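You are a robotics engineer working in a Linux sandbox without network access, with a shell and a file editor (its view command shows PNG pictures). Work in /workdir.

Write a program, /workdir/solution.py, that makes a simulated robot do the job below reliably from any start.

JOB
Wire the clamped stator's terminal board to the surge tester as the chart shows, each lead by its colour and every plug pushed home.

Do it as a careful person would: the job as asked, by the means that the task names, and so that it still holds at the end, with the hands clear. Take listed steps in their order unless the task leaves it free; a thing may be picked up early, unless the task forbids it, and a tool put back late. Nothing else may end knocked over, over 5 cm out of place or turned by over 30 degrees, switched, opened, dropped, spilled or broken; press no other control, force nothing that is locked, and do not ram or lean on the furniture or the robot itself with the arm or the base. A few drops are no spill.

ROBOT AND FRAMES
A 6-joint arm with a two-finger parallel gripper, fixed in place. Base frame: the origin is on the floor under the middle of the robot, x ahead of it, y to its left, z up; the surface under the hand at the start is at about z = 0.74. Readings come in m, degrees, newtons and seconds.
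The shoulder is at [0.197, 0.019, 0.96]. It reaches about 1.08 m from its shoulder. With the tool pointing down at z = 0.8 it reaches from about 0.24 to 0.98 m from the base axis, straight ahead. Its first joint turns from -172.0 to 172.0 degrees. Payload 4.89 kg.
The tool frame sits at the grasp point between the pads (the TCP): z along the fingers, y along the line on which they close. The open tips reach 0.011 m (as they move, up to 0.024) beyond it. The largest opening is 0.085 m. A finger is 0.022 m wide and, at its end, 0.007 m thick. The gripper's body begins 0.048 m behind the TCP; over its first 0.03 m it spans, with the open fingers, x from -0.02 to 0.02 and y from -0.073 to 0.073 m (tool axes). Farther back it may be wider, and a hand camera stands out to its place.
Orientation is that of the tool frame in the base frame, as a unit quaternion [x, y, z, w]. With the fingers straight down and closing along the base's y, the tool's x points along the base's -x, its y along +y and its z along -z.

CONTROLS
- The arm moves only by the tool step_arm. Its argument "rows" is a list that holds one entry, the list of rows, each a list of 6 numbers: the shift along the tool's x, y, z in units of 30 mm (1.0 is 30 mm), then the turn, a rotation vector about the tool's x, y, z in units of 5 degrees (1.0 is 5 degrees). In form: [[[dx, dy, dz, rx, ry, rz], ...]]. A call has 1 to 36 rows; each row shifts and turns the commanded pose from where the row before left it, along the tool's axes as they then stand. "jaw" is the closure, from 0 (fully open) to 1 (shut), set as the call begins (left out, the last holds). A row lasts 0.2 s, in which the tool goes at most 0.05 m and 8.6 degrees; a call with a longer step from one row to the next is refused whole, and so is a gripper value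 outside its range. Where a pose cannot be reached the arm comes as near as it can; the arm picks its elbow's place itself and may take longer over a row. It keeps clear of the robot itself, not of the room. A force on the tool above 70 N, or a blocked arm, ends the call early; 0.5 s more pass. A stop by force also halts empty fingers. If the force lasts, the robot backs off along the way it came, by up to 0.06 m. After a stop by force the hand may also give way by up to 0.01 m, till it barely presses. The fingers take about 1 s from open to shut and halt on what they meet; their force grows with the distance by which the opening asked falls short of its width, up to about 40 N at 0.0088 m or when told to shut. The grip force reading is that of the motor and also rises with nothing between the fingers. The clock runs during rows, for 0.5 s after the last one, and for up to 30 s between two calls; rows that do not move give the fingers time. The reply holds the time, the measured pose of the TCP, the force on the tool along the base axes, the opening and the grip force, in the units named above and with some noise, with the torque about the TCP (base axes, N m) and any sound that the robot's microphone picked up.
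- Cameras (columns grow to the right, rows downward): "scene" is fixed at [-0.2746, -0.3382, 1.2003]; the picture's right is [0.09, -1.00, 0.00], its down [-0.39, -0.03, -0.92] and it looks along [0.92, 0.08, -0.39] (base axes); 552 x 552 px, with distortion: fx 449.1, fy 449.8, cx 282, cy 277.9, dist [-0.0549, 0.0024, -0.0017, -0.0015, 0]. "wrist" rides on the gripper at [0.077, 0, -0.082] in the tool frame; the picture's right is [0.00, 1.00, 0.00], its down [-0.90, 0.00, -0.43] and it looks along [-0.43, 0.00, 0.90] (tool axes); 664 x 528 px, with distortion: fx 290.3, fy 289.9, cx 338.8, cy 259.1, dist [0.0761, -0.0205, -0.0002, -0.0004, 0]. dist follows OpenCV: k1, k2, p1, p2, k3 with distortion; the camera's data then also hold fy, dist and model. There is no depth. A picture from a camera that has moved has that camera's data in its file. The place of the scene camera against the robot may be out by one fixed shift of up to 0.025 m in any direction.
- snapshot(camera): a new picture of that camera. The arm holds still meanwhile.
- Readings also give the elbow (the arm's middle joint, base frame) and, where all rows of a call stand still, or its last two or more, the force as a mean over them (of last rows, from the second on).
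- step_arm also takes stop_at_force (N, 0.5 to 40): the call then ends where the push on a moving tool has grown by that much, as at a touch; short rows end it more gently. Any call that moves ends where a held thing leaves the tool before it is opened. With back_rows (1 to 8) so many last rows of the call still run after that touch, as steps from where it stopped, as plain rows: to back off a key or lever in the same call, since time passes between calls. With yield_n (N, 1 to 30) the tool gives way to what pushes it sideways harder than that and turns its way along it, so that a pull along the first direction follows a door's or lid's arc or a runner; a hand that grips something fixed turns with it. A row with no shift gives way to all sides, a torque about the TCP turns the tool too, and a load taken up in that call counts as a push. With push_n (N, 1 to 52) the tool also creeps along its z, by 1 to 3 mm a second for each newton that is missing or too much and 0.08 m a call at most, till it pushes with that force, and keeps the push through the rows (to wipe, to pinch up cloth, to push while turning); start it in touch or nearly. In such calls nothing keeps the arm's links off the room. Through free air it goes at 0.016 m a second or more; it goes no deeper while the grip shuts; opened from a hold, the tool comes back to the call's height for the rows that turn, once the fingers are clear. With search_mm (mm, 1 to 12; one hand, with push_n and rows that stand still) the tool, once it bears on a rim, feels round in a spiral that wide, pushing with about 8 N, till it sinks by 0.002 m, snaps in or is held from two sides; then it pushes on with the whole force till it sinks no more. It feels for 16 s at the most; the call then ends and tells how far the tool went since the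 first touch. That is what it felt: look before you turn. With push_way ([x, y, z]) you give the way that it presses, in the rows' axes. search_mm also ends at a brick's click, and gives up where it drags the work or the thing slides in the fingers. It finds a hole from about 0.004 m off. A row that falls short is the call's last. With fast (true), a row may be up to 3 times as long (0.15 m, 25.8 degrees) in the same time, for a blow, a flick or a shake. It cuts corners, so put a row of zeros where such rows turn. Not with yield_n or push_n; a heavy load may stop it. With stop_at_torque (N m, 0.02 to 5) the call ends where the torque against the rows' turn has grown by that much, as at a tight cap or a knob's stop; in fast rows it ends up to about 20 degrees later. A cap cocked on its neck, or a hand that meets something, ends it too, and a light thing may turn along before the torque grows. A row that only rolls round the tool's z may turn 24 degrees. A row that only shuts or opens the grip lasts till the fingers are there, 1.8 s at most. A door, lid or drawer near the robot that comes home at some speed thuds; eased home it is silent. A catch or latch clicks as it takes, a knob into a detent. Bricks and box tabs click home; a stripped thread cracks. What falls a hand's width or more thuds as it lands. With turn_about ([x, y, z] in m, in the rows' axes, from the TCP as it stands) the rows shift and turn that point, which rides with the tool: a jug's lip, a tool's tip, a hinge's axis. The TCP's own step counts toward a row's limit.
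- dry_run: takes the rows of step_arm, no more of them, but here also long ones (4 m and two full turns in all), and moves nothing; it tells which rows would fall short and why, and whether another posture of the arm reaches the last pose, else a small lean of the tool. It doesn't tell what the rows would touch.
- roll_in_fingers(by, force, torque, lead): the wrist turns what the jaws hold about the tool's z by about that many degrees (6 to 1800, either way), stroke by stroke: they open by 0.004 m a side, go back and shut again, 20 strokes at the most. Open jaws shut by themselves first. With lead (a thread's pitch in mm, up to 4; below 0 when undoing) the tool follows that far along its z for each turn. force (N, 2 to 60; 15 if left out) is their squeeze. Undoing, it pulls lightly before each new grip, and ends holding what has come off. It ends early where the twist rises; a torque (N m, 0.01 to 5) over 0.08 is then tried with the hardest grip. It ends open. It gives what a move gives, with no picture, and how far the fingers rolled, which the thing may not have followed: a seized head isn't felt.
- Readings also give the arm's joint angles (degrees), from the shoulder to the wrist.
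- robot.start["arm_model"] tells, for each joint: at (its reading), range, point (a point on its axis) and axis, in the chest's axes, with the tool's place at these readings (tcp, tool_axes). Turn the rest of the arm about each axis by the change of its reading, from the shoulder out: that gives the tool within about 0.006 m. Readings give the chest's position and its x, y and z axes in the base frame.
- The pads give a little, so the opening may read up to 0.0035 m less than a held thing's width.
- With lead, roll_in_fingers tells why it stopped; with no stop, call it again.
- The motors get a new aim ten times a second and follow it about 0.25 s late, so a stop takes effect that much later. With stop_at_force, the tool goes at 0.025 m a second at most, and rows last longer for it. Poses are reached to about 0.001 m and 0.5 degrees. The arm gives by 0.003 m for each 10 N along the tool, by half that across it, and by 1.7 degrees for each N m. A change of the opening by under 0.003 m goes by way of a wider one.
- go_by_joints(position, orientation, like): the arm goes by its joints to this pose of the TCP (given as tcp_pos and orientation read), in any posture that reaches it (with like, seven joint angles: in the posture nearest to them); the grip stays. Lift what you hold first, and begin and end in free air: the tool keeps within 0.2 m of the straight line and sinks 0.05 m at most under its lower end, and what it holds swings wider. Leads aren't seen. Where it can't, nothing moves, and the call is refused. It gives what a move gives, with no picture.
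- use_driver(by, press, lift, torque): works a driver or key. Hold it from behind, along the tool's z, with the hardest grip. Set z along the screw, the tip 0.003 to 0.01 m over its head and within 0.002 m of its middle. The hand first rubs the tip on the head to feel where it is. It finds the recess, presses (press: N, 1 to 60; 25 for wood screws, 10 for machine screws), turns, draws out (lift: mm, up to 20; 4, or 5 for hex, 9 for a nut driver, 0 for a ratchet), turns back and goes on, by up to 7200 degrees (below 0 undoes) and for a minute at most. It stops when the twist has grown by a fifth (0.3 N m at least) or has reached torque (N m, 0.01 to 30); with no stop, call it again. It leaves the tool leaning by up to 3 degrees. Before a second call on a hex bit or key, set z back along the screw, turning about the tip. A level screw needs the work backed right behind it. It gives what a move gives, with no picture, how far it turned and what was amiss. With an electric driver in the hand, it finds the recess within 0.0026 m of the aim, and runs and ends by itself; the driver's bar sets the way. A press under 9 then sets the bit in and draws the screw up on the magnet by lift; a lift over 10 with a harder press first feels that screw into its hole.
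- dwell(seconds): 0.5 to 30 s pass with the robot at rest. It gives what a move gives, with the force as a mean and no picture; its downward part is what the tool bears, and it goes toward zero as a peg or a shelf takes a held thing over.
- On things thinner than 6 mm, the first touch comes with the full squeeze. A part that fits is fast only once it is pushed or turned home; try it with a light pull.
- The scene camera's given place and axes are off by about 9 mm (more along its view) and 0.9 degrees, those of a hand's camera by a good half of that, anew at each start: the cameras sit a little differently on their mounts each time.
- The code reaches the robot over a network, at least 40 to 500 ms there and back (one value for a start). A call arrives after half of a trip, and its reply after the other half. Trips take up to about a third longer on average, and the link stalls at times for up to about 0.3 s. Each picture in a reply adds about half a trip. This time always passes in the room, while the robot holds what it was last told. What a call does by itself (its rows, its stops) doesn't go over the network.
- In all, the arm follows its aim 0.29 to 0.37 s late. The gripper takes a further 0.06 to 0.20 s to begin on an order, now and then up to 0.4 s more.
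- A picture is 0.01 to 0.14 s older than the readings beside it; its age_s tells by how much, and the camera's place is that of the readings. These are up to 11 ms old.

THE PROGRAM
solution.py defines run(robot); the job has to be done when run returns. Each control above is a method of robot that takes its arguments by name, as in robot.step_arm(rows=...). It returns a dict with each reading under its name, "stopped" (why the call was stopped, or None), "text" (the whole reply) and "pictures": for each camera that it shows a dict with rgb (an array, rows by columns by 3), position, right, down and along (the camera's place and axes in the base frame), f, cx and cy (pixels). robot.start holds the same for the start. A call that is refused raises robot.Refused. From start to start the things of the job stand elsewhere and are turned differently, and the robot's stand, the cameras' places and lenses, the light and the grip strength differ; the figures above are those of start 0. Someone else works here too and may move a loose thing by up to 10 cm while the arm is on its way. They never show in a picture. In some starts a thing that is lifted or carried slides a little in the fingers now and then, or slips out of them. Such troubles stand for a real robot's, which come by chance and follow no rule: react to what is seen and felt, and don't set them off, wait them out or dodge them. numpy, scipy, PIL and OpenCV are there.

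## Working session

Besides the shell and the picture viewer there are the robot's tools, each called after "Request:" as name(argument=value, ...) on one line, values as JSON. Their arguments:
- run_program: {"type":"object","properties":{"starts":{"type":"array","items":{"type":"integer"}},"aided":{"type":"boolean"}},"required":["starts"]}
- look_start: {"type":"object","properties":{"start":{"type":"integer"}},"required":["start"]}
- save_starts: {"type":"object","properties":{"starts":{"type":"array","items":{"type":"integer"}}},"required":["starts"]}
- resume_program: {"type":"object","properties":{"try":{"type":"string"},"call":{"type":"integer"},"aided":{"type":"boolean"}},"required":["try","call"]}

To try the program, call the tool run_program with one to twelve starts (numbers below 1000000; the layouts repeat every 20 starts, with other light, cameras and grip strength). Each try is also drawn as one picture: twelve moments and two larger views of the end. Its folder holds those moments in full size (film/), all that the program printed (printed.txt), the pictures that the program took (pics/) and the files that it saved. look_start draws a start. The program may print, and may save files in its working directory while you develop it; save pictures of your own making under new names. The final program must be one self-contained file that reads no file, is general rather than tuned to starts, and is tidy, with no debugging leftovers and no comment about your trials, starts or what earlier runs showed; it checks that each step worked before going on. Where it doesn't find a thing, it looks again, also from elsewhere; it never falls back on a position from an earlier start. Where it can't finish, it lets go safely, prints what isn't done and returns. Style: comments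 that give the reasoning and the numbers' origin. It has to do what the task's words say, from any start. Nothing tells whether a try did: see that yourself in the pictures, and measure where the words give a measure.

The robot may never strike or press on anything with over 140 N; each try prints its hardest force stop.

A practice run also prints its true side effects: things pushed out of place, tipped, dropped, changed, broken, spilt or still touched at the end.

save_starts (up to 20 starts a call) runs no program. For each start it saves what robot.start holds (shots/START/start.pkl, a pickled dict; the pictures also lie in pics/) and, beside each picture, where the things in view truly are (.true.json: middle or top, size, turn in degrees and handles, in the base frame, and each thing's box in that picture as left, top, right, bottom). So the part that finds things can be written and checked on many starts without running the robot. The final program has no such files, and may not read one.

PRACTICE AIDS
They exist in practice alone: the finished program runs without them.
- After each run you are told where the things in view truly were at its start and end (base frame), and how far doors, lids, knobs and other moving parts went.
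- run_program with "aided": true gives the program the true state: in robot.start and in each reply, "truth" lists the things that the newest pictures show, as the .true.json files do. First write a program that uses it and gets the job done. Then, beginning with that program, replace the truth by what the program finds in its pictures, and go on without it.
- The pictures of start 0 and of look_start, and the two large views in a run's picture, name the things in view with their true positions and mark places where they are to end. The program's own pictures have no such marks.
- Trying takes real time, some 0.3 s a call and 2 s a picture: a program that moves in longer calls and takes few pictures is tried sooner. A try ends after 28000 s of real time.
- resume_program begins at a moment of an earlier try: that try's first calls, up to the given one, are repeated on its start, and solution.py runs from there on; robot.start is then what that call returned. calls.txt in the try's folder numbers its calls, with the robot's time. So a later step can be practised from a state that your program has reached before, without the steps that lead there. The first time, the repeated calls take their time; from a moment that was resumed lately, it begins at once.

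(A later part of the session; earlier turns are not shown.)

```bash
cd /workdir && cat src/a_head.py src/b_arm.py
```

```text
from contextlib import suppress
from itertools import product

import numpy as np
import cv2
from scipy.ndimage import minimum_filter
from scipy.optimize import least_squares, linear_sum_assignment
from scipy.spatial.transform import Rotation as Rot

UP = np.array([0.0, 0.0, 1.0])


def unit(v):
    v = np.asarray(v, float)
    return v / np.linalg.norm(v, axis=-1, keepdims=True)


def heading(angle):
    """Level unit vector at this angle (radians) from the base's x."""
    return np.array([np.cos(angle), np.sin(angle), 0.0])


def bearing(v):
    return np.arctan2(v[1], v[0])


def wrap(angle):
    return (angle + np.pi) % (2 * np.pi) - np.pi


class View:
    """One picture and its camera.  `mount` (shift, rotation vector; camera axes) corrects the given place."""

    def __init__(self, pic, mount=np.zeros(6)):
        self.rgb = pic["rgb"]
        # For finding edges: colour counts three times, so that a shadow's rim is not taken for a thing's.
        self.tones = cv2.GaussianBlur(self.rgb.astype(np.float32), (0, 0), 0.7)
        self.tones += 2 * (self.tones - self.tones.mean(2, keepdims=True))
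        self.K = np.array([[pic["f"], 0, pic["cx"]], [0, pic.get("fy", pic["f"]), pic["cy"]], [0, 0, 1.0]])
        self.dist = np.array(pic.get("dist", np.zeros(5)), float)
        self.given_pos = np.array(pic["position"], float)
        self.given_axes = Rot.from_matrix(np.array([pic["right"], pic["down"], pic["along"]], float).T).as_matrix()
        self.set_mount(mount)

    def set_mount(self, mount):
        self.pos = self.given_pos + self.given_axes @ mount[:3]
        self.axes = self.given_axes @ Rot.from_rotvec(mount[3:]).as_matrix()

    def project(self, points):
        """Pixels of base-frame points; those behind or far beside the lens land outside the picture."""
        q = (np.asarray(points, float) - self.pos) @ self.axes
        depth = np.maximum(q[..., 2], 1e-4)
        x, y = q[..., 0] / depth, q[..., 1] / depth
        k1, k2, p1, p2, k3 = self.dist
        r2 = np.minimum(x * x + y * y, 2.5)
        gain = 1 + r2 * (k1 + r2 * (k2 + r2 * k3))
        xd = x * gain + 2 * p1 * x * y + p2 * (r2 + 2 * x * x)
        yd = y * gain + p1 * (r2 + 2 * y * y) + 2 * p2 * x * y
        uv = np.stack([self.K[0, 0] * xd + self.K[0, 2], self.K[1, 1] * yd + self.K[1, 2]], -1)
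        return np.where((q[..., 2:] > 1e-3) & (x * x + y * y < 2.5)[..., None], uv, -1000.0)

    def rays(self, pixels):
        n = cv2.undistortPoints(np.array(pixels, float).reshape(-1, 1, 2), self.K, self.dist).reshape(-1, 2)
        return unit(np.c_[n, np.ones(len(n))] @ self.axes.T)

    def on_plane(self, pixels, z):
        r = self.rays(pixels)
        return self.pos + r * ((z - self.pos[2]) / r[:, 2])[:, None]

    def inside(self, uv, margin=2):
        h, w = self.rgb.shape[:2]
        return (uv[..., 0] > margin) & (uv[..., 0] < w - 1 - margin) & (uv[..., 1] > margin) & (uv[..., 1] < h - 1 - margin)


def sample(image, uv):
    """Bilinear values of an image at pixels of any array shape."""
    flat = np.asarray(uv, np.float32).reshape(-1, 2)
    n = len(flat)
    block = np.zeros((-(-n // 1024) * 1024, 2), np.float32)   # remap takes at most 32767 a side
    block[:n] = flat
    out = cv2.remap(image, block.reshape(-1, 1024, 2), None, cv2.INTER_LINEAR, borderMode=cv2.BORDER_REPLICATE)
    return out.reshape((-1,) + image.shape[2:])[:n].reshape(np.shape(uv)[:-1] + image.shape[2:])

# ---------------------------------------------------------------- the arm

class Trouble(Exception):
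    """A step did not work; the text says what was seen or felt."""


def tool_axes(yaw, tilt, roll):
    """Tool axes (columns) with the fingers leaning out along `yaw` by `tilt` from straight down (radians).

    With roll 0 the hand camera hangs below the leaning hand, with roll pi it rides on top."""
    return (Rot.from_euler("ZY", [yaw, np.pi - tilt]) * Rot.from_euler("z", roll)).as_matrix()


class Kinematics:
    """The arm's joints in closed form, with link sizes from robot.start["arm_model"].

    The elbow is always up; the wrist has two postures.  Turned over (`sense` -1), its housings stand above a hand
    that leans outward, well clear of the bench.  The plain posture (`sense` 1) reaches up to 0.2 m farther."""

    def __init__(self, start, sense):
        self.sense = sense
        model = start["arm_model"]
        point, axis = np.array(model["point"]), np.array(model["axis"])
        side = axis[1]
        self.base = point[0] + np.array(start["chest position"])
        self.upper, self.fore = (np.linalg.norm(np.cross(v, side)) for v in (point[3] - point[1], point[4] - point[3]))
        self.offset = (point[5] - point[0]) @ side
        self.wrist = (point[5] - point[6]) @ axis[5]
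        self.tool = (np.array(model["tcp"]) - point[5]) @ axis[6]
        # A degree off every end stop; the elbow stays bent, but not so far that the hand meets the upper arm,
        # and the wrist stays off its singular pose.
        self.limits = np.radians(np.array(model["range"])[[0, 1, 3, 4, 5, 6]] + [1, -1])
        self.limits[0, 1] = np.radians(90)
        self.limits[2] = np.radians([10, 139])
        self.limits[4] = np.sort(np.radians([18, 162]) * sense)

    def joints(self, pos, R):
        """Joint angles for many poses at once; nan where a pose is out of reach."""
        pos, R = np.atleast_2d(pos), np.reshape(R, (-1, 3, 3))
        z = R[:, :, 2]
        d = pos - self.tool * z - self.base
        with np.errstate(invalid="ignore"):
            q1 = np.arctan2(d[:, 1], d[:, 0]) - np.arcsin(self.offset / np.hypot(d[:, 0], d[:, 1]))
            out = np.c_[np.cos(q1), np.sin(q1), 0 * q1]
            side = np.cross(UP, out)
            link = unit(np.cross(z, side))
            pitch = np.arctan2(-link[:, 2], (link * out).sum(1)) + np.pi * (self.sense < 0)
            link *= self.sense
            q5 = wrap(np.arctan2(-(z * side).sum(1), (z * np.cross(side, link)).sum(1)) + np.pi / 2)
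            q6 = np.arctan2((R[:, :, 1] * link).sum(1), -(R[:, :, 0] * link).sum(1))
            d = d - self.wrist * link
            a, b = (d * out).sum(1), d[:, 2]
            q3 = np.arccos((a * a + b * b - self.upper ** 2 - self.fore ** 2) / (2 * self.upper * self.fore))
            q2 = np.arctan2(a, b) - np.arctan2(self.fore * np.sin(q3), self.upper + self.fore * np.cos(q3))
        return np.c_[q1, q2, q3, q2 + q3 - pitch, q5, q6]

    @staticmethod
    def mast(q):
        """The least angles of the first two joints at which the arm stays off the robot's mast and head (by dry runs)."""
        upper = np.interp(q[:, 1], np.radians([30, 40, 50, 60]), np.radians([-108, -114, -127, -146]))
        fore = np.interp(q[:, 1] + q[:, 2], np.radians([68, 85, 100, 110]), np.radians([-80, -100, -108, -146]))
        elbow = np.interp(q[:, 0], np.radians([20, 35, 60, 80, 130]), np.radians([-45, -19, -13, -11, 7]))
        return np.c_[np.maximum(upper, fore), elbow]

    def margin(self, q):
        """How far the joints stay within their limits."""
        return np.nan_to_num(np.c_[q - self.limits[:, 0], self.limits[:, 1] - q, q[:, :2] - self.mast(q)].min(1), nan=-9)

    def forward(self, q):
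        """Tool places, tool axes and points along the forearm and wrist for rows of joint angles."""
        q1, q2, q3, q4, q5, q6 = np.atleast_2d(q).T[:, :, None]
        out = np.c_[np.cos(q1), np.sin(q1), 0 * q1]
        side = np.cross(UP, out)
        elbow = self.base + self.upper * (out * np.sin(q2) + UP * np.cos(q2))
        first = elbow + self.fore * (out * np.sin(q2 + q3) + UP * np.cos(q2 + q3))
        link = out * np.cos(q2 + q3 - q4) - UP * np.sin(q2 + q3 - q4)
        second = first + self.offset * side + self.wrist * link
        z = np.cross(side, link) * np.sin(q5) + side * np.cos(q5)
        x = -link * np.cos(q6) - np.cross(z, link) * np.sin(q6)
        links = np.stack([(elbow + first) / 2, first, first + self.offset * side, second], 1)
        return second + self.tool * z, np.stack([x, np.cross(z, x), z], 2), links


def hand_balls(opening):
    """The hand as balls (x, y, z, radius) in the tool frame, from the gripper's data and its outline in the scene picture."""
    half = opening / 2
    balls = [(0, 0, z, 0.039) for z in (-0.125, -0.16, -0.2)] + [(0.083, 0, -0.096, 0.021), (0, 0, -0.068, 0.02)]
    for s in (-1, 1):
        balls += [(x, s * (half + 0.0035), z, 0.0035) for x in (-0.0075, 0.0075) for z in (0.0205, 0.005)]
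        balls += [(x, s * (half + 0.014), -0.018, 0.009) for x in (-0.006, 0.006)]
        balls += [(0, s * (half * 0.6 + 0.032), -0.042, 0.016), (0, s * 0.052, -0.075, 0.018), (0, s * 0.025, -0.075, 0.02)]
        balls += [(-0.045, s * 0.008, z, 0.013) for z in (-0.095, -0.115)]
    return np.array(balls)


def hand_in_picture(view, pose, opening):
    """Mask of the pixels that the fingers and the palm cover."""
    mask = np.zeros(view.rgb.shape[:2], np.uint8)
    half = opening / 2
    tip = 0.0245 - 0.0135 * (opening / 0.085) ** 2
    # Boxes (x, y from, y to, z from, z to) round the pad, the finger's links and the palm.
    for x, y0, y1, z0, z1 in ((0.012, half - 0.0005, half + 0.009, tip - 0.04, tip + 0.001),
                              (0.010, half + 0.005, half + 0.020, tip - 0.045, tip - 0.014),
                              (0.019, half + 0.001, half + 0.028, -0.07, tip - 0.040),
                              (0.019, 0.5 * half - 0.003, 0.075, -0.07, tip - 0.056),
                              (0.015, -0.001, 0.075, -0.07, -0.052)):
        for s in (-1, 1):
            corners = np.array([(a, s * b, c) for a in (-x, x) for b in np.linspace(y0, y1, 5) for c in np.linspace(z0, z1, 5)])
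            uv = view.project(pose[0] + corners @ pose[1].T)
            cv2.fillConvexPoly(mask, cv2.convexHull(uv[uv[:, 0] > -999].astype(np.int32)), 255)
    return mask


def moved(pose, shift):
    return pose[0] + shift, pose[1]


def between(a, b):
    """Poses at most 1 cm and 3 degrees apart on the straight way from pose a to pose b."""
    turn = Rot.from_matrix(a[1].T @ b[1]).as_rotvec()
    n = int(max(np.linalg.norm(b[0] - a[0]) / 0.01, np.linalg.norm(turn) / np.radians(3))) + 1
    return [(a[0] + (b[0] - a[0]) * f, a[1] @ Rot.from_rotvec(turn * f).as_matrix()) for f in np.arange(1, n + 1) / n]


def through(*poses):
    return [pose for a, b in zip(poses, poses[1:]) for pose in between(a, b)]


class Arm:
    """Moves the tool along paths of poses (place, axes) and keeps the newest reading."""

    def __init__(self, robot):
        self.robot = robot
        self.postures = [Kinematics(robot.start, sense) for sense in (-1, 1)]
        self.kin = self.postures[int(robot.start["joint angles"][5] > 0)]
        self.mount = np.zeros(6)
        self.sounds = ""
        self.take(robot.start)
        self.aim = self.pose

    def take(self, reading):
        self.reading = reading
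        self.pose = (np.array(reading["tcp_pos"], float), Rot.from_quat(reading["orientation"]).as_matrix())
        self.width = reading["width"]
        self.force = np.array(reading.get("mean force", reading["wrist_force"]), float)

    def call(self, control, **arguments):
        try:
            reply = control(**arguments)
        except self.robot.Refused as refusal:
            raise Trouble(f"a move was refused: {refusal}")
        self.sounds += str(reply.get("heard", ""))
        return reply

    def heard(self, sound):
        """How often this sound has been heard so far.  A plug goes home with a "snap" and comes out with a "pop"."""
        return self.sounds.count(sound)

    def look(self):
        view = View(self.call(self.robot.snapshot, camera="wrist")["pictures"]["wrist"], self.mount)
        view.hand = hand_in_picture(view, self.pose, self.width)
        return view

    def send(self, rows, **options):
        """Returns whether the rows ran to their end."""
        self.take(self.call(self.robot.step_arm, rows=[[[float(v) for v in row] for row in rows]], **options))
        return not self.reading["stopped"] and "out of reach" not in self.reading["text"]

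    def follow(self, path, step=0.042, settle=1, opening=None, **options):
        """Run through the poses, `step` metres a row.  Returns whether the arm got to the end."""
        path = [self.aim] + list(path)
        places = np.array([p for p, _ in path])
        turns = Rot.from_matrix(np.array([R for _, R in path]))
        effort = np.maximum(np.linalg.norm(np.diff(places, axis=0), axis=1) / step,
                            (turns[:-1].inv() * turns[1:]).magnitude() / np.radians(8))
        marks = np.r_[0, np.cumsum(effort + 1e-9)]
        # A short last row lets the lagging arm catch up.
        stops = np.linspace(0, marks[-1], int(np.ceil(marks[-1])) + 1)[1:]
        if len(stops) > 2:
            stops = np.r_[stops[:-1], marks[-1] - 0.3, marks[-1]]
        rows, (here, axes) = [], self.aim
        for stop in stops:
            k = min(np.searchsorted(marks, stop), len(marks) - 1) - 1
            f = (stop - marks[k]) / (marks[k + 1] - marks[k])
            place = places[k] + (places[k + 1] - places[k]) * f
            new = (turns[k] * Rot.from_rotvec((turns[k].inv() * turns[k + 1]).as_rotvec() * f)).as_matrix()
            rows.append(np.r_[axes.T @ (place - here) / 0.03, np.degrees(Rot.from_matrix(axes.T @ new).as_rotvec()) / 5])
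            here, axes = place, new
        rows += [np.zeros(6)] * settle
        if opening is not None:
            options["jaw"] = 1 - opening / 0.085
        for part in np.array_split(rows, -(-len(rows) // 36)):
            if not self.send(part, **options):
                self.aim = self.pose
                return False
        self.aim = path[-1]
        return True

    def go(self, place, axes=None, **options):
        return self.follow(between(self.aim, (place, self.aim[1] if axes is None else axes)), **options)

    def trim(self):
        """At rest in free air, take the measured pose as the one that the next rows start from."""
        self.aim = self.pose

    def grip(self, opening):
        self.send([np.zeros(6)], jaw=1 - opening / 0.085)

    def go_by_joints(self, place, axes, kin):
        like = np.insert(np.degrees(kin.joints(place, axes)[0]), 2, 0)
        self.take(self.call(self.robot.go_by_joints, position=place.tolist(), orientation=Rot.from_matrix(axes).as_quat().tolist(),
                            like=like.tolist()))
        self.aim, self.kin = self.pose, self.postures[int(self.reading["joint angles"][5] > 0)]
```

```bash
cd /workdir && cat src/c_sockets.py src/d_bench.py src/e_chart.py
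```

```text
# ---------------------------------------------------------------- sockets

ROW_PITCH, COLUMN_PITCH, RING_RADIUS = 0.052, 0.044, 0.013
# Socket places on a panel as (away from the reader, to the reader's left), in reading order.
GRID = np.array([[r * ROW_PITCH, c * COLUMN_PITCH] for r in (0.5, -0.5) for c in (1, 0, -1)])


def grid_points(panel):
    """The six sockets of a panel given as (x, y, z, yaw)."""
    away, left = heading(panel[3]), heading(panel[3] + np.pi / 2)
    return panel[:3] + GRID[:, :1] * away + GRID[:, 1:] * left


def ring_centre(view, point, reach=0.003):
    """Pixel of the middle of the socket ring near `point`, from the ring's rim, or None."""
    image = view.rgb.astype(np.float32)
    angles = np.linspace(0, 2 * np.pi, 48, endpoint=False)
    spokes = np.c_[np.cos(angles), np.sin(angles), np.zeros(48)]
    centre = np.array(point, float)
    for span in (reach + 0.001, 0.002):
        radii = RING_RADIUS + np.arange(-span, span + 1e-9, 0.0002)
        uv = view.project(centre + spokes[:, None] * radii[None, :, None])
        if not view.inside(uv).all():
            return None
        slope = np.linalg.norm(np.gradient(cv2.GaussianBlur(sample(image, uv), (0, 0), sigmaX=1.5, sigmaY=0.01), axis=1), axis=2)
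        weight = np.maximum(slope - 0.5 * slope.max(1, keepdims=True), 0) + 1e-9
        weight *= np.abs(radii[None] - radii[slope.argmax(1)][:, None]) < 0.0012
        found = (weight * radii).sum(1) / weight.sum(1)
        A = np.c_[spokes[:, :2], np.ones(48)]
        w = np.ones(48)
        for _ in range(8):
            fit = np.linalg.lstsq(A * w[:, None], found * w, rcond=None)[0]
            miss = A @ fit - found
            w = 1 / np.sqrt(1 + (miss / 0.0003) ** 2)
        centre[:2] += fit[:2]
    if np.mean(np.abs(miss) < 0.0005) < 0.75 or abs(fit[2] - RING_RADIUS) > 0.0012:
        return None
    return view.project(centre)


def best_window(views, panel):
    """The panel moved by whole rows and columns to where most of its six rings are seen."""
    away, left = heading(panel[3]) * ROW_PITCH, heading(panel[3] + np.pi / 2) * COLUMN_PITCH
    seen = np.array([[sum(ring_centre(view, panel[:3] + away * row + left * column, 0.006) is not None for view in views)
                      for column in range(-2, 3)] for row in (-1.5, -0.5, 0.5, 1.5)])
    row, column = max(product(range(3), repeat=2), key=lambda corner: seen[corner[0]:, corner[1]:][:2, :3].sum())
    return np.r_[panel[:3] + away * (row - 1) + left * (column - 1), panel[3]]


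def calibrate(sightings, panels):
    """Fit the hand camera's mount and both panels to ring pixels (view, panel number, socket, pixel)."""
    views = list({id(s[0]): s[0] for s in sightings}.values())
    groups = [(v, np.array([s[1] * 6 + s[2] for s in sightings if s[0] is v]),
               np.array([s[3] for s in sightings if s[0] is v])) for v in views]

    def misses(x):
        points = np.vstack([grid_points(x[6:10]), grid_points(x[10:14])])
        out = []
        for view, index, pixels in groups:
            view.set_mount(x[:6])
            out.append((view.project(points[index]) - pixels).ravel())
        # The mount is out by some 5 mm and half a degree; this only steadies what the views leave open.
        return np.concatenate(out + [x[:3] / 0.02, x[3:6] / 0.035])

    fit = least_squares(misses, np.r_[np.zeros(6), panels[0], panels[1]], loss="soft_l1", f_scale=0.5, x_scale=0.01)
    rest = misses(fit.x)[:-6]
    return fit.x[:6], [fit.x[6:10], fit.x[10:14]], float(np.sqrt(np.mean(rest ** 2)))


def disc_kernel(inner, outer, cell):
    n = int(outer / cell) + 1
    r = np.hypot(*np.mgrid[-n:n + 1, -n:n + 1]) * cell
    kernel = ((r >= inner) & (r <= outer)).astype(np.float32)
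    return kernel / kernel.sum()


def find_panels(view, z, base):
    """Likely places (x, y, z, yaw) of the stator board and of the tester, best first: grids of six discs at height z."""
    cell = 0.002
    xs, ys = np.arange(-0.7, 1.0, cell), np.arange(-1.0, 1.0, cell)
    plane = np.dstack([*np.meshgrid(xs, ys, indexing="ij"), np.full((len(xs), len(ys)), z)])
    uv = view.project(plane)
    top = np.log(sample(view.rgb.astype(np.float32), uv) + 12)
    # Colour counts double against brightness, since glare and shade change the brightness most.
    top += top - top.mean(2, keepdims=True)
    disc, around = disc_kernel(0.004, 0.010, cell), disc_kernel(0.015, 0.018, cell)
    mean = cv2.filter2D(top, -1, disc)
    spread = np.sqrt(np.maximum(cv2.filter2D(top * top, -1, disc) - mean * mean, 0).sum(2))
    response = (np.linalg.norm(mean - cv2.filter2D(top, -1, around), axis=2) - 1.5 * spread) * view.inside(uv, 8)
    peaks = (response > 0.08) & (response == cv2.dilate(response, np.ones((11, 11))))
    spots, tints = plane[peaks][:, :2], mean[peaks]
    tints -= tints.mean(1, keepdims=True)
    found = {"board": [], "tester": []}
    gaps = np.linalg.norm(spots[:, None] - spots[None], axis=2)
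    for i, j in zip(*np.nonzero(np.abs(gaps / (2 * COLUMN_PITCH) - 1) < 0.07)):
        yaw = bearing(spots[i] - spots[j]) - np.pi / 2
        # The labels are printed for a reader on the robot's side of the bench.
        if heading(yaw)[:2] @ (spots[i] - base[:2]) < 0:
            continue
        for row in (-0.5, 0.5):
            panel = np.r_[(spots[i] + spots[j]) / 2 + heading(yaw)[:2] * row * ROW_PITCH, z, yaw]
            offsets = np.linalg.norm(grid_points(panel)[:, None, :2] - spots[None], axis=2)
            hit = offsets.min(1) < 0.005
            if hit.sum() < 5:
                continue
            colours = tints[offsets.argmin(1)[hit]]
            if colours.std(0).max() > 0.45:
                found["tester"].append((hit.sum() - 100 * offsets.min(1)[hit].mean(), panel))
            elif np.median(colours[:, 0] - colours[:, 2]) > 0.4:   # six brass rings
                found["board"].append((hit.sum() - 100 * offsets.min(1)[hit].mean(), panel))
    return [[panel for _, panel in sorted(found[k], key=lambda f: -f[0])] for k in ("board", "tester")]


def side_by_side(boards, testers):
    """The first board and tester that face the same way within a lead's span of each other, or None."""
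    for board in boards:
        for tester in testers:
            apart = board[:3] - tester[:3]
            if abs(wrap(board[3] - tester[3])) < 0.2 and abs(apart @ heading(board[3])) < 0.04 and 0.14 < np.linalg.norm(apart) < 0.3:
                return [board, tester]
    return None

# ---------------------------------------------------------------- the bench

TABLE = 0.74            # the given height of the table, used until the panels have been measured
PANEL_HEIGHT = 0.0405   # of both socket panels over the table, by triangulation and by touch


class Bench:
    """The fixed things, in a frame between the two panels: u away from the reader, v to the left, h over the table."""

    def __init__(self, panels):
        self.sockets = np.vstack([grid_points(p) for p in panels])
        self.yaw = bearing(heading(panels[0][3]) + heading(panels[1][3]))
        self.away, self.left = heading(self.yaw), heading(self.yaw + np.pi / 2)
        self.table = self.sockets[:, 2].mean() - PANEL_HEIGHT
        self.origin = np.r_[self.sockets[:, :2].mean(0), self.table]
        self.frame = np.array([self.away, self.left, UP])
        (bu, bv, _), (tu, tv, _) = (self.local(p[:3]) for p in panels)
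        # Outlines (u from, u to, v from, v to, top) as triangulated from the hand camera, in metres from each panel.
        self.boxes = np.array([
            (bu - 0.062, bu + 0.062, bv - 0.079, bv + 0.079, PANEL_HEIGHT),   # terminal board
            (bu - 0.070, bu + 0.200, bv - 0.086, bv + 0.086, 0.007),          # its base plate
            (bu + 0.060, bu + 0.180, bv - 0.048, bv + 0.048, 0.098),          # stator and its tails
            (bu + 0.115, bu + 0.150, bv - 0.075, bv + 0.075, 0.090),          # clamps
            (tu - 0.062, tu + 0.062, tv - 0.079, tv + 0.079, PANEL_HEIGHT),   # tester's panel
            (tu + 0.060, tu + 0.182, tv - 0.079, tv + 0.079, 0.093),          # tester's housing
            (tu + 0.200, tu + 0.260, tv - 0.192, tv - 0.050, 0.008),          # its mains cord
            (tu + 0.250, tu + 0.292, tv - 0.237, tv - 0.192, 0.022),          # and the box that this runs to
            *[(0.245 + 0.5 * h, 0.5, -0.25, 0.23, h + 0.06) for h in np.arange(0, 0.3, 0.06)]])   # leaning chart

    def local(self, points):
        return (np.asarray(points) - self.origin) @ self.frame.T

    def at(self, u, v, h=0.0):
        return self.origin + np.array([u, v, h]) @ self.frame

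    def room(self, points, boxes=None):
        """Distance from points to the nearest fixed thing on the table."""
        boxes = self.boxes if boxes is None else boxes
        p = self.local(points)[..., None, :]
        du = np.maximum(boxes[:, 0] - p[..., 0], p[..., 0] - boxes[:, 1])
        dv = np.maximum(boxes[:, 2] - p[..., 1], p[..., 1] - boxes[:, 3])
        gaps = np.stack([du, dv, p[..., 2] - boxes[:, 4]], -1)
        return (np.linalg.norm(np.maximum(gaps, 0), axis=-1) + np.minimum(gaps.max(-1), 0)).min(-1)

    def hides(self, eye, points):
        """Whether a fixed thing stands between the eye and each point."""
        eye, way = self.local(eye), self.local(points) - self.local(eye)
        way[np.abs(way) < 1e-9] = 1e-9
        hidden = np.zeros(way.shape[:-1], bool)
        for u0, u1, v0, v1, top in self.boxes:
            a, b = ((np.array(corner) - eye) / way for corner in ((u0, v0, -1), (u1, v1, top)))
            hidden |= np.minimum(a, b).max(-1) < np.minimum(np.maximum(a, b).min(-1), 1)
        return hidden

# ---------------------------------------------------------------- colours and the chart

COLOURS = ("red", "yellow", "blue", "green", "white", "black")


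def ramp(x, low, high):
    return np.clip((x - low) / (high - low), 0, 1)


def likeness(rgb, ground):
    """How much each pixel looks like each lead's colour (0 to 1, last axis in the order of COLOURS).

    The four hues go by their excess over the other channels, which shade hardly changes; each ramp begins
    above what the bench's greys, the blue housing and the cream board give.  White and black go by
    brightness against `ground`."""
    r, g, b = np.moveaxis(np.asarray(rgb, np.float32), -1, 0)
    top = np.maximum(np.maximum(r, g), b) + 8
    plain = ramp((top - 8 - np.minimum(np.minimum(r, g), b)) / (top + 25), 0.26, 0.16)
    light = (r + g + b) / 3 / ground
    return np.stack([ramp((r - np.maximum(g, b)) / top, 0.15, 0.5),
                     ramp((np.minimum(r, g) - b) / top, 0.17, 0.48),
                     ramp((b - np.maximum(r, g)) / top, 0.2, 0.4),
                     ramp((g - np.maximum(r, b)) / top, 0.08, 0.3),
                     ramp(light, 1.08, 1.3) * plain,
                     ramp(light, 0.72, 0.52) * plain], -1)


def name_colours(six):
    """One colour name for each of six patches that show the six colours, and the worst patch's likeness."""
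    six = np.asarray(six, float)
    like = likeness(six, 0.62 * six.mean(1).max())
    index = linear_sum_assignment(-like)[1]
    return [COLOURS[i] for i in index], like[np.arange(6), index].min()


def read_chart(view, bench):
    """The colours of the chart's left and right group of six discs, each in reading order, or None."""
    smooth = cv2.GaussianBlur(view.rgb.astype(np.float32), (0, 0), 1.0)
    slope = np.linalg.norm(np.concatenate(np.gradient(smooth, axis=(0, 1)), -1), axis=-1)
    # The card stands behind the units and leans back; a rough plane is enough to tell rows, columns and roundness.
    foot, rise = bench.at(0.26, 0), unit(UP + 0.5 * bench.away)
    normal = np.cross(bench.left, rise)
    discs = []
    for limit in (6, 9, 4, 13):
        count, labels, stats, _ = cv2.connectedComponentsWithStats((slope < limit).astype(np.uint8), connectivity=4)
        for k in np.flatnonzero((stats[:, 4] > 120) & (stats[:, 4] < 4000)):
            pixels = np.argwhere(labels == k)[:, ::-1]
            rays = view.rays(pixels)
            on_card = view.pos + rays * ((foot - view.pos) @ normal / (rays @ normal))[:, None] - foot
            flat = np.c_[on_card @ -bench.left, on_card @ rise]
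            across = 4 * np.sqrt(np.linalg.eigvalsh(np.cov(flat.T)))
            filled = len(pixels) / (4 * np.pi * np.sqrt(np.linalg.det(np.cov(pixels.T))) + 1e-9)
            middle = flat.mean(0)
            if (filled > 0.975 and across[0] > max(0.025, 0.7 * across[1]) and across[1] < 0.07 and middle[1] > 0.03
                    and all(np.linalg.norm(middle - d[0]) > 0.02 for d in discs)):
                discs.append((middle, np.median(view.rgb[labels == k], axis=0)))
        if len(discs) >= 12:
            break
    if len(discs) != 12:
        return None
    discs.sort(key=lambda d: d[0][0])
    groups = []
    for group in (discs[:6], discs[6:]):
        group.sort(key=lambda d: -d[0][1])
        names, worst = name_colours([d[1] for row in (group[:3], group[3:]) for d in sorted(row, key=lambda d: d[0][0])])
        if worst < 0.4:
            return None
        groups.append(names)
    return groups
```

```bash
cd /workdir && cat src/f_plugs.py
```

```text
# ---------------------------------------------------------------- plugs

# A plug as measured in close pictures, along its axis from the body's front face.
PIN, BODY, BOOT, RADIUS, PIN_RADIUS = 0.016, 0.032, 0.010, 0.0075, 0.002
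LEAD = 0.45    # length of a cable
HOLD = 0.023   # how far behind the face the pads hold a plug, so that the finger tips stay 8 mm off the panel


class Plug:
    """Middle of the body's front face and the way the pin points."""

    def __init__(self, colour, face, way, quality=0.0):
        self.colour, self.face, self.way, self.quality = colour, np.array(face, float), unit(way), quality
        self.middle = self.at(-BODY / 2)

    def at(self, along):
        return self.face + self.way * along

    def gap(self, points):
        """Distance of points from the pin, the body and the boot."""
        along = (points - self.face) @ self.way
        off = np.linalg.norm(points - self.face - along[..., None] * self.way, axis=-1)
        return np.min([np.hypot(np.maximum(off - radius, 0), along - np.clip(along, low, high))
                       for low, high, radius in ((0, PIN, PIN_RADIUS), (-BODY, 0, RADIUS), (-BODY - BOOT, 0, 0.004))], axis=0)


class TopView:
    """A picture laid out on a level plane in the bench's frame, with each cell's likeness to the leads' colours."""

    CELL = 0.0015

    def __init__(self, view, bench, height, middle, reach):
        self.view, self.bench, self.height = view, bench, height
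        steps = np.arange(-reach, reach, self.CELL)
        self.corner = bench.local(middle)[:2] - reach
        u, v = np.meshgrid(self.corner[0] + reach + steps, self.corner[1] + reach + steps, indexing="ij")
        self.points = bench.origin + np.dstack([u, v, np.full_like(u, height)]) @ bench.frame
        uv = view.project(self.points)
        self.rgb = sample(view.rgb, uv)
        self.seen = view.inside(uv) & (sample(view.hand, uv) == 0) & ~bench.hides(view.pos, self.points)
        # The ground's brightness: a median over 6 cm, in which the thin leads do not count.
        grey = self.rgb.mean(2).astype(np.uint8)
        grey[~self.seen] = np.median(grey[self.seen]) if self.seen.any() else 0
        self.ground = cv2.medianBlur(grey, 41).astype(np.float32) + 1
        self.like = (likeness(self.rgb, self.ground) * self.seen[..., None]).astype(np.float32)

    def read(self, layer, points):
        cells = (self.bench.local(points)[..., :2] - self.corner) / self.CELL
        return sample(np.ascontiguousarray(layer, np.float32), cells[..., ::-1])

    def rough_plugs(self, colour):
        """Poses in which a plug of this colour may lie in the plane, best first."""
        like = np.ascontiguousarray(self.like[..., COLOURS.index(colour)])
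        thick = cv2.filter2D(like, -1, disc_kernel(0, 0.0055, self.CELL))
        around = cv2.filter2D(like, -1, disc_kernel(0.020, 0.025, self.CELL))
        middles = self.points[(thick > 0.55) & (around < 0.5) & (thick > cv2.dilate(thick, np.ones((5, 5))) - 0.12)]
        if len(middles) == 0:
            return []
        middles = middles[::len(middles) // 1500 + 1]
        tint = np.log(self.rgb.astype(np.float32) + 10)
        brass = tint[..., :2].min(2) - tint[..., 2]
        angles = np.radians(np.arange(0, 360, 10))
        ways = np.c_[np.cos(angles), np.sin(angles), 0 * angles]

        def mean(layer, along, across):
            """Mean over spots given in mm from the body's middle, for every middle and every way."""
            a, b = (m.reshape(-1, 1, 1) / 1000 for m in np.meshgrid(along, across))
            return self.read(layer, middles[:, None, None] + a * ways + b * np.cross(UP, ways)).mean(1)

        body = mean(like, (-13, -8, -3, 3, 8, 13), (-4.5, 0, 4.5))
        # The twin may lie right beside it, so one free side is nearly enough.
        sides = [0.6 * mean(like, (-12, 0, 12), (12.5 * s,)) + 0.6 * mean(like, (-23, 23), (7 * s,)) for s in (-1, 1)]
        beside = 0.7 * np.minimum(*sides) + 0.3 * np.maximum(*sides)
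        tail = mean(like, (-23, -27), (0,)) - mean(like, (37, 40), (0,))
        pin = np.clip(mean(brass, (24, 27, 30), (0,)) - mean(brass, (24, 27, 30), (-6, 6)), -0.1, 0.4)
        score = body - beside + 0.25 * tail + pin
        best = [(i, score[i].argmax()) for i in np.argsort(-score.max(1)) if score[i].max() > 0.9]
        return [Plug(colour, middles[i] + ways[k] * BODY / 2, ways[k], score[i, k]) for i, k in best]

    def plugs(self, colour):
        """The plugs of this colour that lie in the plane, and things that may be plugs but did not fit well."""
        tried, fits = [], []
        for rough in self.rough_plugs(colour):
            if len(tried) < 10 and not (any(p.quality > 0.9 and p.gap(rough.middle) < 0.005 for _, p in fits) or any(
                    np.linalg.norm(t.middle - rough.middle) < 0.005 and t.way @ rough.way > 0.99 for t in tried)):
                tried.append(rough)
                fits.append((rough, fit_lying(self.view, rough)))
        sure, doubtful = [], []
        for rough, plug in sorted(fits, key=lambda f: -f[1].quality - 0.3 * f[0].quality):
            if any(p.gap(plug.middle) < 0.005 for p in sure + doubtful):
                continue
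            if plug.quality > 0.75 and plug.quality + rough.quality > 1.85:
                sure.append(plug)
            elif rough.quality > 1.1 and plug.quality + rough.quality > 1.7:
                doubtful.append(rough)
        return sure, doubtful

    def trace(self, plug):
        """Points 6 mm apart along the cable from a plug's boot on, as far as its colour can be followed."""
        like = np.ascontiguousarray(self.like[..., COLOURS.index(plug.colour)])
        points, angle = [np.r_[plug.at(-BODY - BOOT)[:2], self.bench.table + self.height]], bearing(-plug.way)
        turns, blind, known = np.linspace(-0.6, 0.6, 13), 0, 1
        while len(points) < 55 and blind < 4:
            ways = np.array([heading(angle + t) for t in turns])
            ahead = self.read(like, points[-1] + ways[:, None] * np.array([0.003, 0.006, 0.009, 0.012])[:, None]).mean(1)
            k = (ahead - 0.2 * np.abs(turns)).argmax()
            angle += turns[k]
            points.append(points[-1] + 0.006 * heading(angle))
            # Under another lead the cable may be out of sight for longer.
            if ahead[k] > 0.15:
                blind, known = 0, len(points)
            else:
                blind += 0.3 if self.read(self.like, points[-1]).max() > 0.6 else 1
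        return np.array(points[:known])

    def covers(self, plug, colours, length):
        """How often leads of these other colours pass over the cable, from this plug on for that length."""
        line = self.trace(plug)[:int(length / 0.006)]
        if len(line) < 3 or not colours:
            return 0
        fine = np.array([np.interp(np.arange(0, len(line) - 1, 0.2), np.arange(len(line)), c) for c in line.T]).T
        across = np.cross(UP, unit(np.gradient(fine, axis=0)))[:, None] * np.linspace(-0.002, 0.002, 5)[:, None]
        like = self.read(self.like, fine[:, None] + across)
        own = like[..., COLOURS.index(plug.colour)].max(1)
        other = like[:, 2, [COLOURS.index(c) for c in colours]].max(1)
        hidden = (own < 0.5 * np.median(own)) & (other > 0.4)
        return int(np.sum(np.diff(np.flatnonzero(hidden), prepend=-9) > 4))

    def flanks(self, plug):
        """How much it looks as if another lead's cable ran so close along the plug that the pads would pinch it too.

        There it hides under the plug's curve, so it is looked for on straight lines both ahead of and behind the body."""
        offset, slope, along = np.meshgrid(np.linspace(-0.012, 0.012, 17), np.linspace(-0.6, 0.6, 17),
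                                           np.r_[0.025:0.042:0.004, -0.033:-0.012:0.005], indexing="ij")
        points = plug.at(-HOLD) + along[..., None] * plug.way + (offset + slope * along)[..., None] * np.cross(UP, plug.way)
        like = self.read(self.like, points)
        return np.delete(np.minimum(like[:, :, :5].mean(2), like[:, :, 5:].mean(2)), COLOURS.index(plug.colour), -1).max()

    def clutter(self, points, radius, but=None):
        """How surely some lead, other than of the colour `but`, lies within the radius of each place."""
        like = self.like[..., [colour != but for colour in COLOURS]].max(2)
        return ramp(self.read(cv2.dilate(like, (disc_kernel(0, radius, self.CELL) > 0).astype(np.uint8)), points), 0.35, 0.75)


# The outline as rows of (place along the axis, radius, rounding, way the end faces or 0 for a side, angle from the middle).
OUTLINE = np.array([(-s, RADIUS, 0, 0, a) for s in np.linspace(0.003, BODY - 0.004, 6) for a in (-90, 90)]
                   + [(s, PIN_RADIUS, 0, 0, a) for s in (0.008, 0.011) for a in (-90, 90)]
                   + [(-BODY - s, 0.0041 - 0.12 * s, 0, 0, a) for s in (0.004, 0.0075) for a in (-90, 90)]
                   + [(-0.0016, RADIUS - 0.0016, 0.0016, 1, a) for a in (-55, -42, -30, 30, 42, 55)]
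                   + [(0.003 - BODY, RADIUS - 0.003, 0.003, -1, a) for a in (-80, -65, 65, 80)]
                   + [(PIN - 0.001, 0.0002, 0.001, 1, a) for a in (-20, 0, 20)])


def outline(face, way, eye, table=OUTLINE):
    """Points on the outline of a plug, or of many, as seen from `eye`, and the outward normals there."""
    def dot(a, b):
        return (a * b).sum(-1, keepdims=True)

    along, radius, rounding, sense, angle = table.T[:, :, None]
    face, way = face[..., None, :], way[..., None, :]
    middle = face + way * along
    near = eye - face - way * dot(eye - face, way)
    distance = np.sqrt(dot(near, near))
    near = near / distance
    # A side's edge is where the sight line grazes it; of a rim, the half shows that reaches farther out.
    angle = np.where(sense == 0, np.sign(angle) * np.arccos(np.minimum(radius / distance, 0.9)), np.radians(angle))
    half = np.where(sense * dot(middle - eye, way) < 0, -1, 1)
    radial = half * near * np.cos(angle) + np.cross(way, near) * np.sin(angle)
    spot = middle + radius * radial
    normal = unit(np.cross(np.cross(way, radial), spot - eye) + 1e-12)
    normal = np.where(sense == 0, radial, normal * np.sign(dot(normal, radial + sense * way)))
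    return spot + rounding * normal, normal


def fit_plug(views, guess, doubt, spans=(0.004, 0.0025, 0.0015)):
    """Fit a plug's pose to its edges in the pictures.  `doubt(face, way)` gives further misses that should be zero.

    The quality is the share of outline points that found an edge within 0.5 mm or 0.7 pixels."""
    across = unit(np.cross(guess.way, UP if abs(guess.way[2]) < 0.9 else heading(0)))
    turns = np.array([across, np.cross(guess.way, across)])

    def pose(x):
        return guess.face + x[:3], unit(guess.way + x[3:5] @ turns)

    x = np.zeros(6)   # shift, turn, and the pixels by which blur and shading move every edge outward
    for span in spans:
        seen = []
        for view in views:
            points, normals = outline(*pose(x), view.pos)
            uv = view.project(points)
            out = view.project(points + 0.001 * normals) - uv
            per_mm = np.linalg.norm(out, axis=1)
            out /= per_mm[:, None] + 1e-9
            steps = np.arange(-1, 1.001, 0.04) * max(span * 1000 * np.median(per_mm), 2.5)
            line = uv[:, None] + out[:, None] * steps[None, :, None]
            change = sample(view.tones, line + 0.5 * out[:, None]) - sample(view.tones, line - 0.5 * out[:, None])
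            slope = np.linalg.norm(change, axis=2)
            peak = (slope * np.exp(-0.7 * (steps / steps[-1]) ** 2)).argmax(1)
            weight = np.maximum(slope - 0.6 * slope[np.arange(len(peak)), peak][:, None], 0)
            weight *= np.abs(steps[None] - steps[peak][:, None]) < 1.5
            edge = uv + out * ((weight * steps).sum(1) / (weight.sum(1) + 1e-9))[:, None]
            use = view.inside(uv, 4) & (slope[np.arange(len(peak)), peak] > 3)
            seen.append((view, edge, out, use, np.maximum(0.7, 0.5 * per_mm)))

        def edge_misses(x):
            return np.concatenate([(((view.project(outline(*pose(x), view.pos)[0]) - edge) * out).sum(1) + x[5]) * use
                                   for view, edge, out, use, _ in seen])

        def misses(x):
            m = edge_misses(x) / 0.35
            return np.r_[np.sign(m) * np.sqrt(4 * np.log1p(m * m / 4)), doubt(*pose(x)), x[5] / 0.2]

        x = least_squares(misses, x, x_scale=[0.001] * 3 + [0.03] * 2 + [0.3], max_nfev=12).x
    good = (np.abs(edge_misses(x)) < np.concatenate([s[4] for s in seen])) & np.concatenate([s[3] for s in seen])
    return Plug(guess.colour, *pose(x), good.mean())


def fit_lying(view, rough):
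    """A lying plug's pose from one picture.  Its height is taken as known, since shadows spoil a guess from its size."""
    return fit_plug([view], rough, lambda face, way: [(face - way * BODY / 2 - rough.middle)[2] / 0.0004, (way - rough.way)[2] / 0.02])


# Spots on one side of a held plug, as in OUTLINE, and their weights; a weight below 0 wants no edge there.
FLANK = np.array([(s / 1000, PIN_RADIUS, 0, 0, 90, 0.7) for s in range(6, 14)]
                 + [(s / 1000, PIN_RADIUS, 0, 0, 90, -0.7) for s in range(18, 22)]
                 + [(-s / 1000, 0.0072, 0, 0, 90, 0.5) for s in range(1, 5)]
                 + [(-BODY - s / 1000, 0.0041 - 0.00012 * s, 0, 0, 90, 0.7) for s in range(4, 10)]
                 + [(-BODY - BOOT - s / 1000, 0.0033, 0, 0, 90, -0.5) for s in range(2, 5)]
                 + [(PIN - 0.002, 0.0001, 0.002, 1, a, 1.5) for a in (0, 30)]
                 + [(-0.0016, RADIUS - 0.0018, 0.0016, 1, a, 1.2) for a in (28, 40, 52, 65)]
                 + [(0.003 - BODY, RADIUS - 0.003, 0.003, -1, a, 0.7) for a in (60, 75)]
                 + [(0.0003 - BODY - BOOT, 0.0025, 0.0003, -1, a, 0.8) for a in (50, 65)])


def plug_between_fingers(sights, held, most_turn=0.72):
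    """Face and way in tool axes of the plug in the hand, from pictures (view, tool pose) with different backgrounds.

    Between flat pads a plug can only turn about where they hold it and slide along, so that is searched.  An edge
    counts as far as it shows on both sides of the plug and in every picture, which one of the background does not."""
    pivot, slant = held[0] - held[1] * HOLD, np.arctan2(held[1][0], held[1][2])
    table = np.vstack([FLANK[:, :5], FLANK[:, :5] * [1, 1, 1, 1, -1]])
    camera, (place, axes) = sights[0]
    best = np.zeros(3)   # turn, slide, and shift sideways with the fingers
    for spans, counts in (((0, 0, 0.002), (1, 1, 41)), ((most_turn, 0.014, 0), (37, 41, 1)), ((0.06, 0.0015, 0.001), (13, 11, 21))):
        tries = np.array([m.ravel() for m in np.meshgrid(*(b + np.linspace(-s, s, c) for b, s, c in zip(best, spans, counts)))]).T
        ways = np.c_[np.sin(slant + tries[:, 0]), 0 * tries[:, 0], np.cos(slant + tries[:, 0])]
        faces = pivot + ways * (HOLD + tries[:, 1:2]) + [0, 1, 0] * tries[:, 2:]
        points, normals = outline(place + faces @ axes.T, ways @ axes.T, camera.pos, table)
        pixels = [camera.project(points + side * normals) for side in (-0.0004, 0.0004)]
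        edges = []
        for view, _ in sights:
            inner, outer = (sample(view.tones, uv) for uv in pixels)
            edges.append(np.tanh(np.linalg.norm(outer - inner, axis=2) / (inner + outer + 60).sum(2) / 0.07) ** 0.7)
        edge = (np.min(edges, axis=0) + np.mean(edges, axis=0)) / 2
        score = np.minimum(*np.split(edge, 2, axis=1)) @ FLANK[:, 5] - np.abs(tries) @ (2, 50, 0)
        k = score.argmax()
        best = tries[k]
    return faces[k], ways[k]


# Spots on a standing plug, as in OUTLINE: the rims of the body, which tell its height, and its sides.
RIMS = np.array([(-0.0016, RADIUS - 0.0016, 0.0016, 1, a) for a in (-55, -33, -11, 11, 33, 55)]
                + [(0.003 - BODY, RADIUS - 0.003, 0.003, -1, a) for a in (-70, -55, -40, 40, 55, 70)])
SIDES = np.array([(-s, radius, 0, 0, a) for s, radius in ((0.014, RADIUS), (0.02, RADIUS), (0.026, RADIUS), (0.037, 0.0035)) for a in (-90, 90)])


def edges_along(views, faces, table):
    """For upright plugs at these places, how well the pictures' edges run along their outlines: 1 at best, 0 by chance."""
    scores, weights = [], []
    for view in views:
        points, normals = outline(faces, 0 * faces - UP, view.pos, table)
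        uv = view.project(points)
        out = 0.7 * unit(view.project(points + 0.001 * normals) - uv + 1e-9)
        pairs = [(sample(view.tones, uv + step), sample(view.tones, uv - step)) for step in (out, out[..., ::-1] * [1, -1])]
        across, along = (((a - b) ** 2).sum(-1) / ((a + b).sum(-1) + 180) ** 2 for a, b in pairs)
        scores.append(((across - along) / (across + along + 1e-4)).mean(1))
        # The flatter the view, the more it tells about heights.
        weights.append(np.linalg.norm(unit(view.pos - faces[0])[:2]) * np.all(view.inside(uv) & (sample(view.hand, uv) == 0)) + 1e-9)
    return np.average(scores, axis=0, weights=weights)


def looks_home(views, socket):
    """Above 0 if a plug stands in the socket and fits flush clearly better than 4 to 12 mm high, where one rests unlatched."""
    heights = np.r_[-0.001:0.0011:0.001, 0.004:0.0121:0.001]
    rims = edges_along(views, socket + heights[:, None] * UP, RIMS)
    sides = edges_along(views, socket[None], SIDES)[0]
    flush, proud = rims[:3].max(), rims[3:].max()
    note("home?", flush - proud, sides, flush, heights[rims.argmax()] * 1000)
    # An empty socket's ring gives up to 0.3 for the rims and nothing for the sides.
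    return min(flush - proud - 0.06, max(sides - 0.15, flush - 0.4))
```

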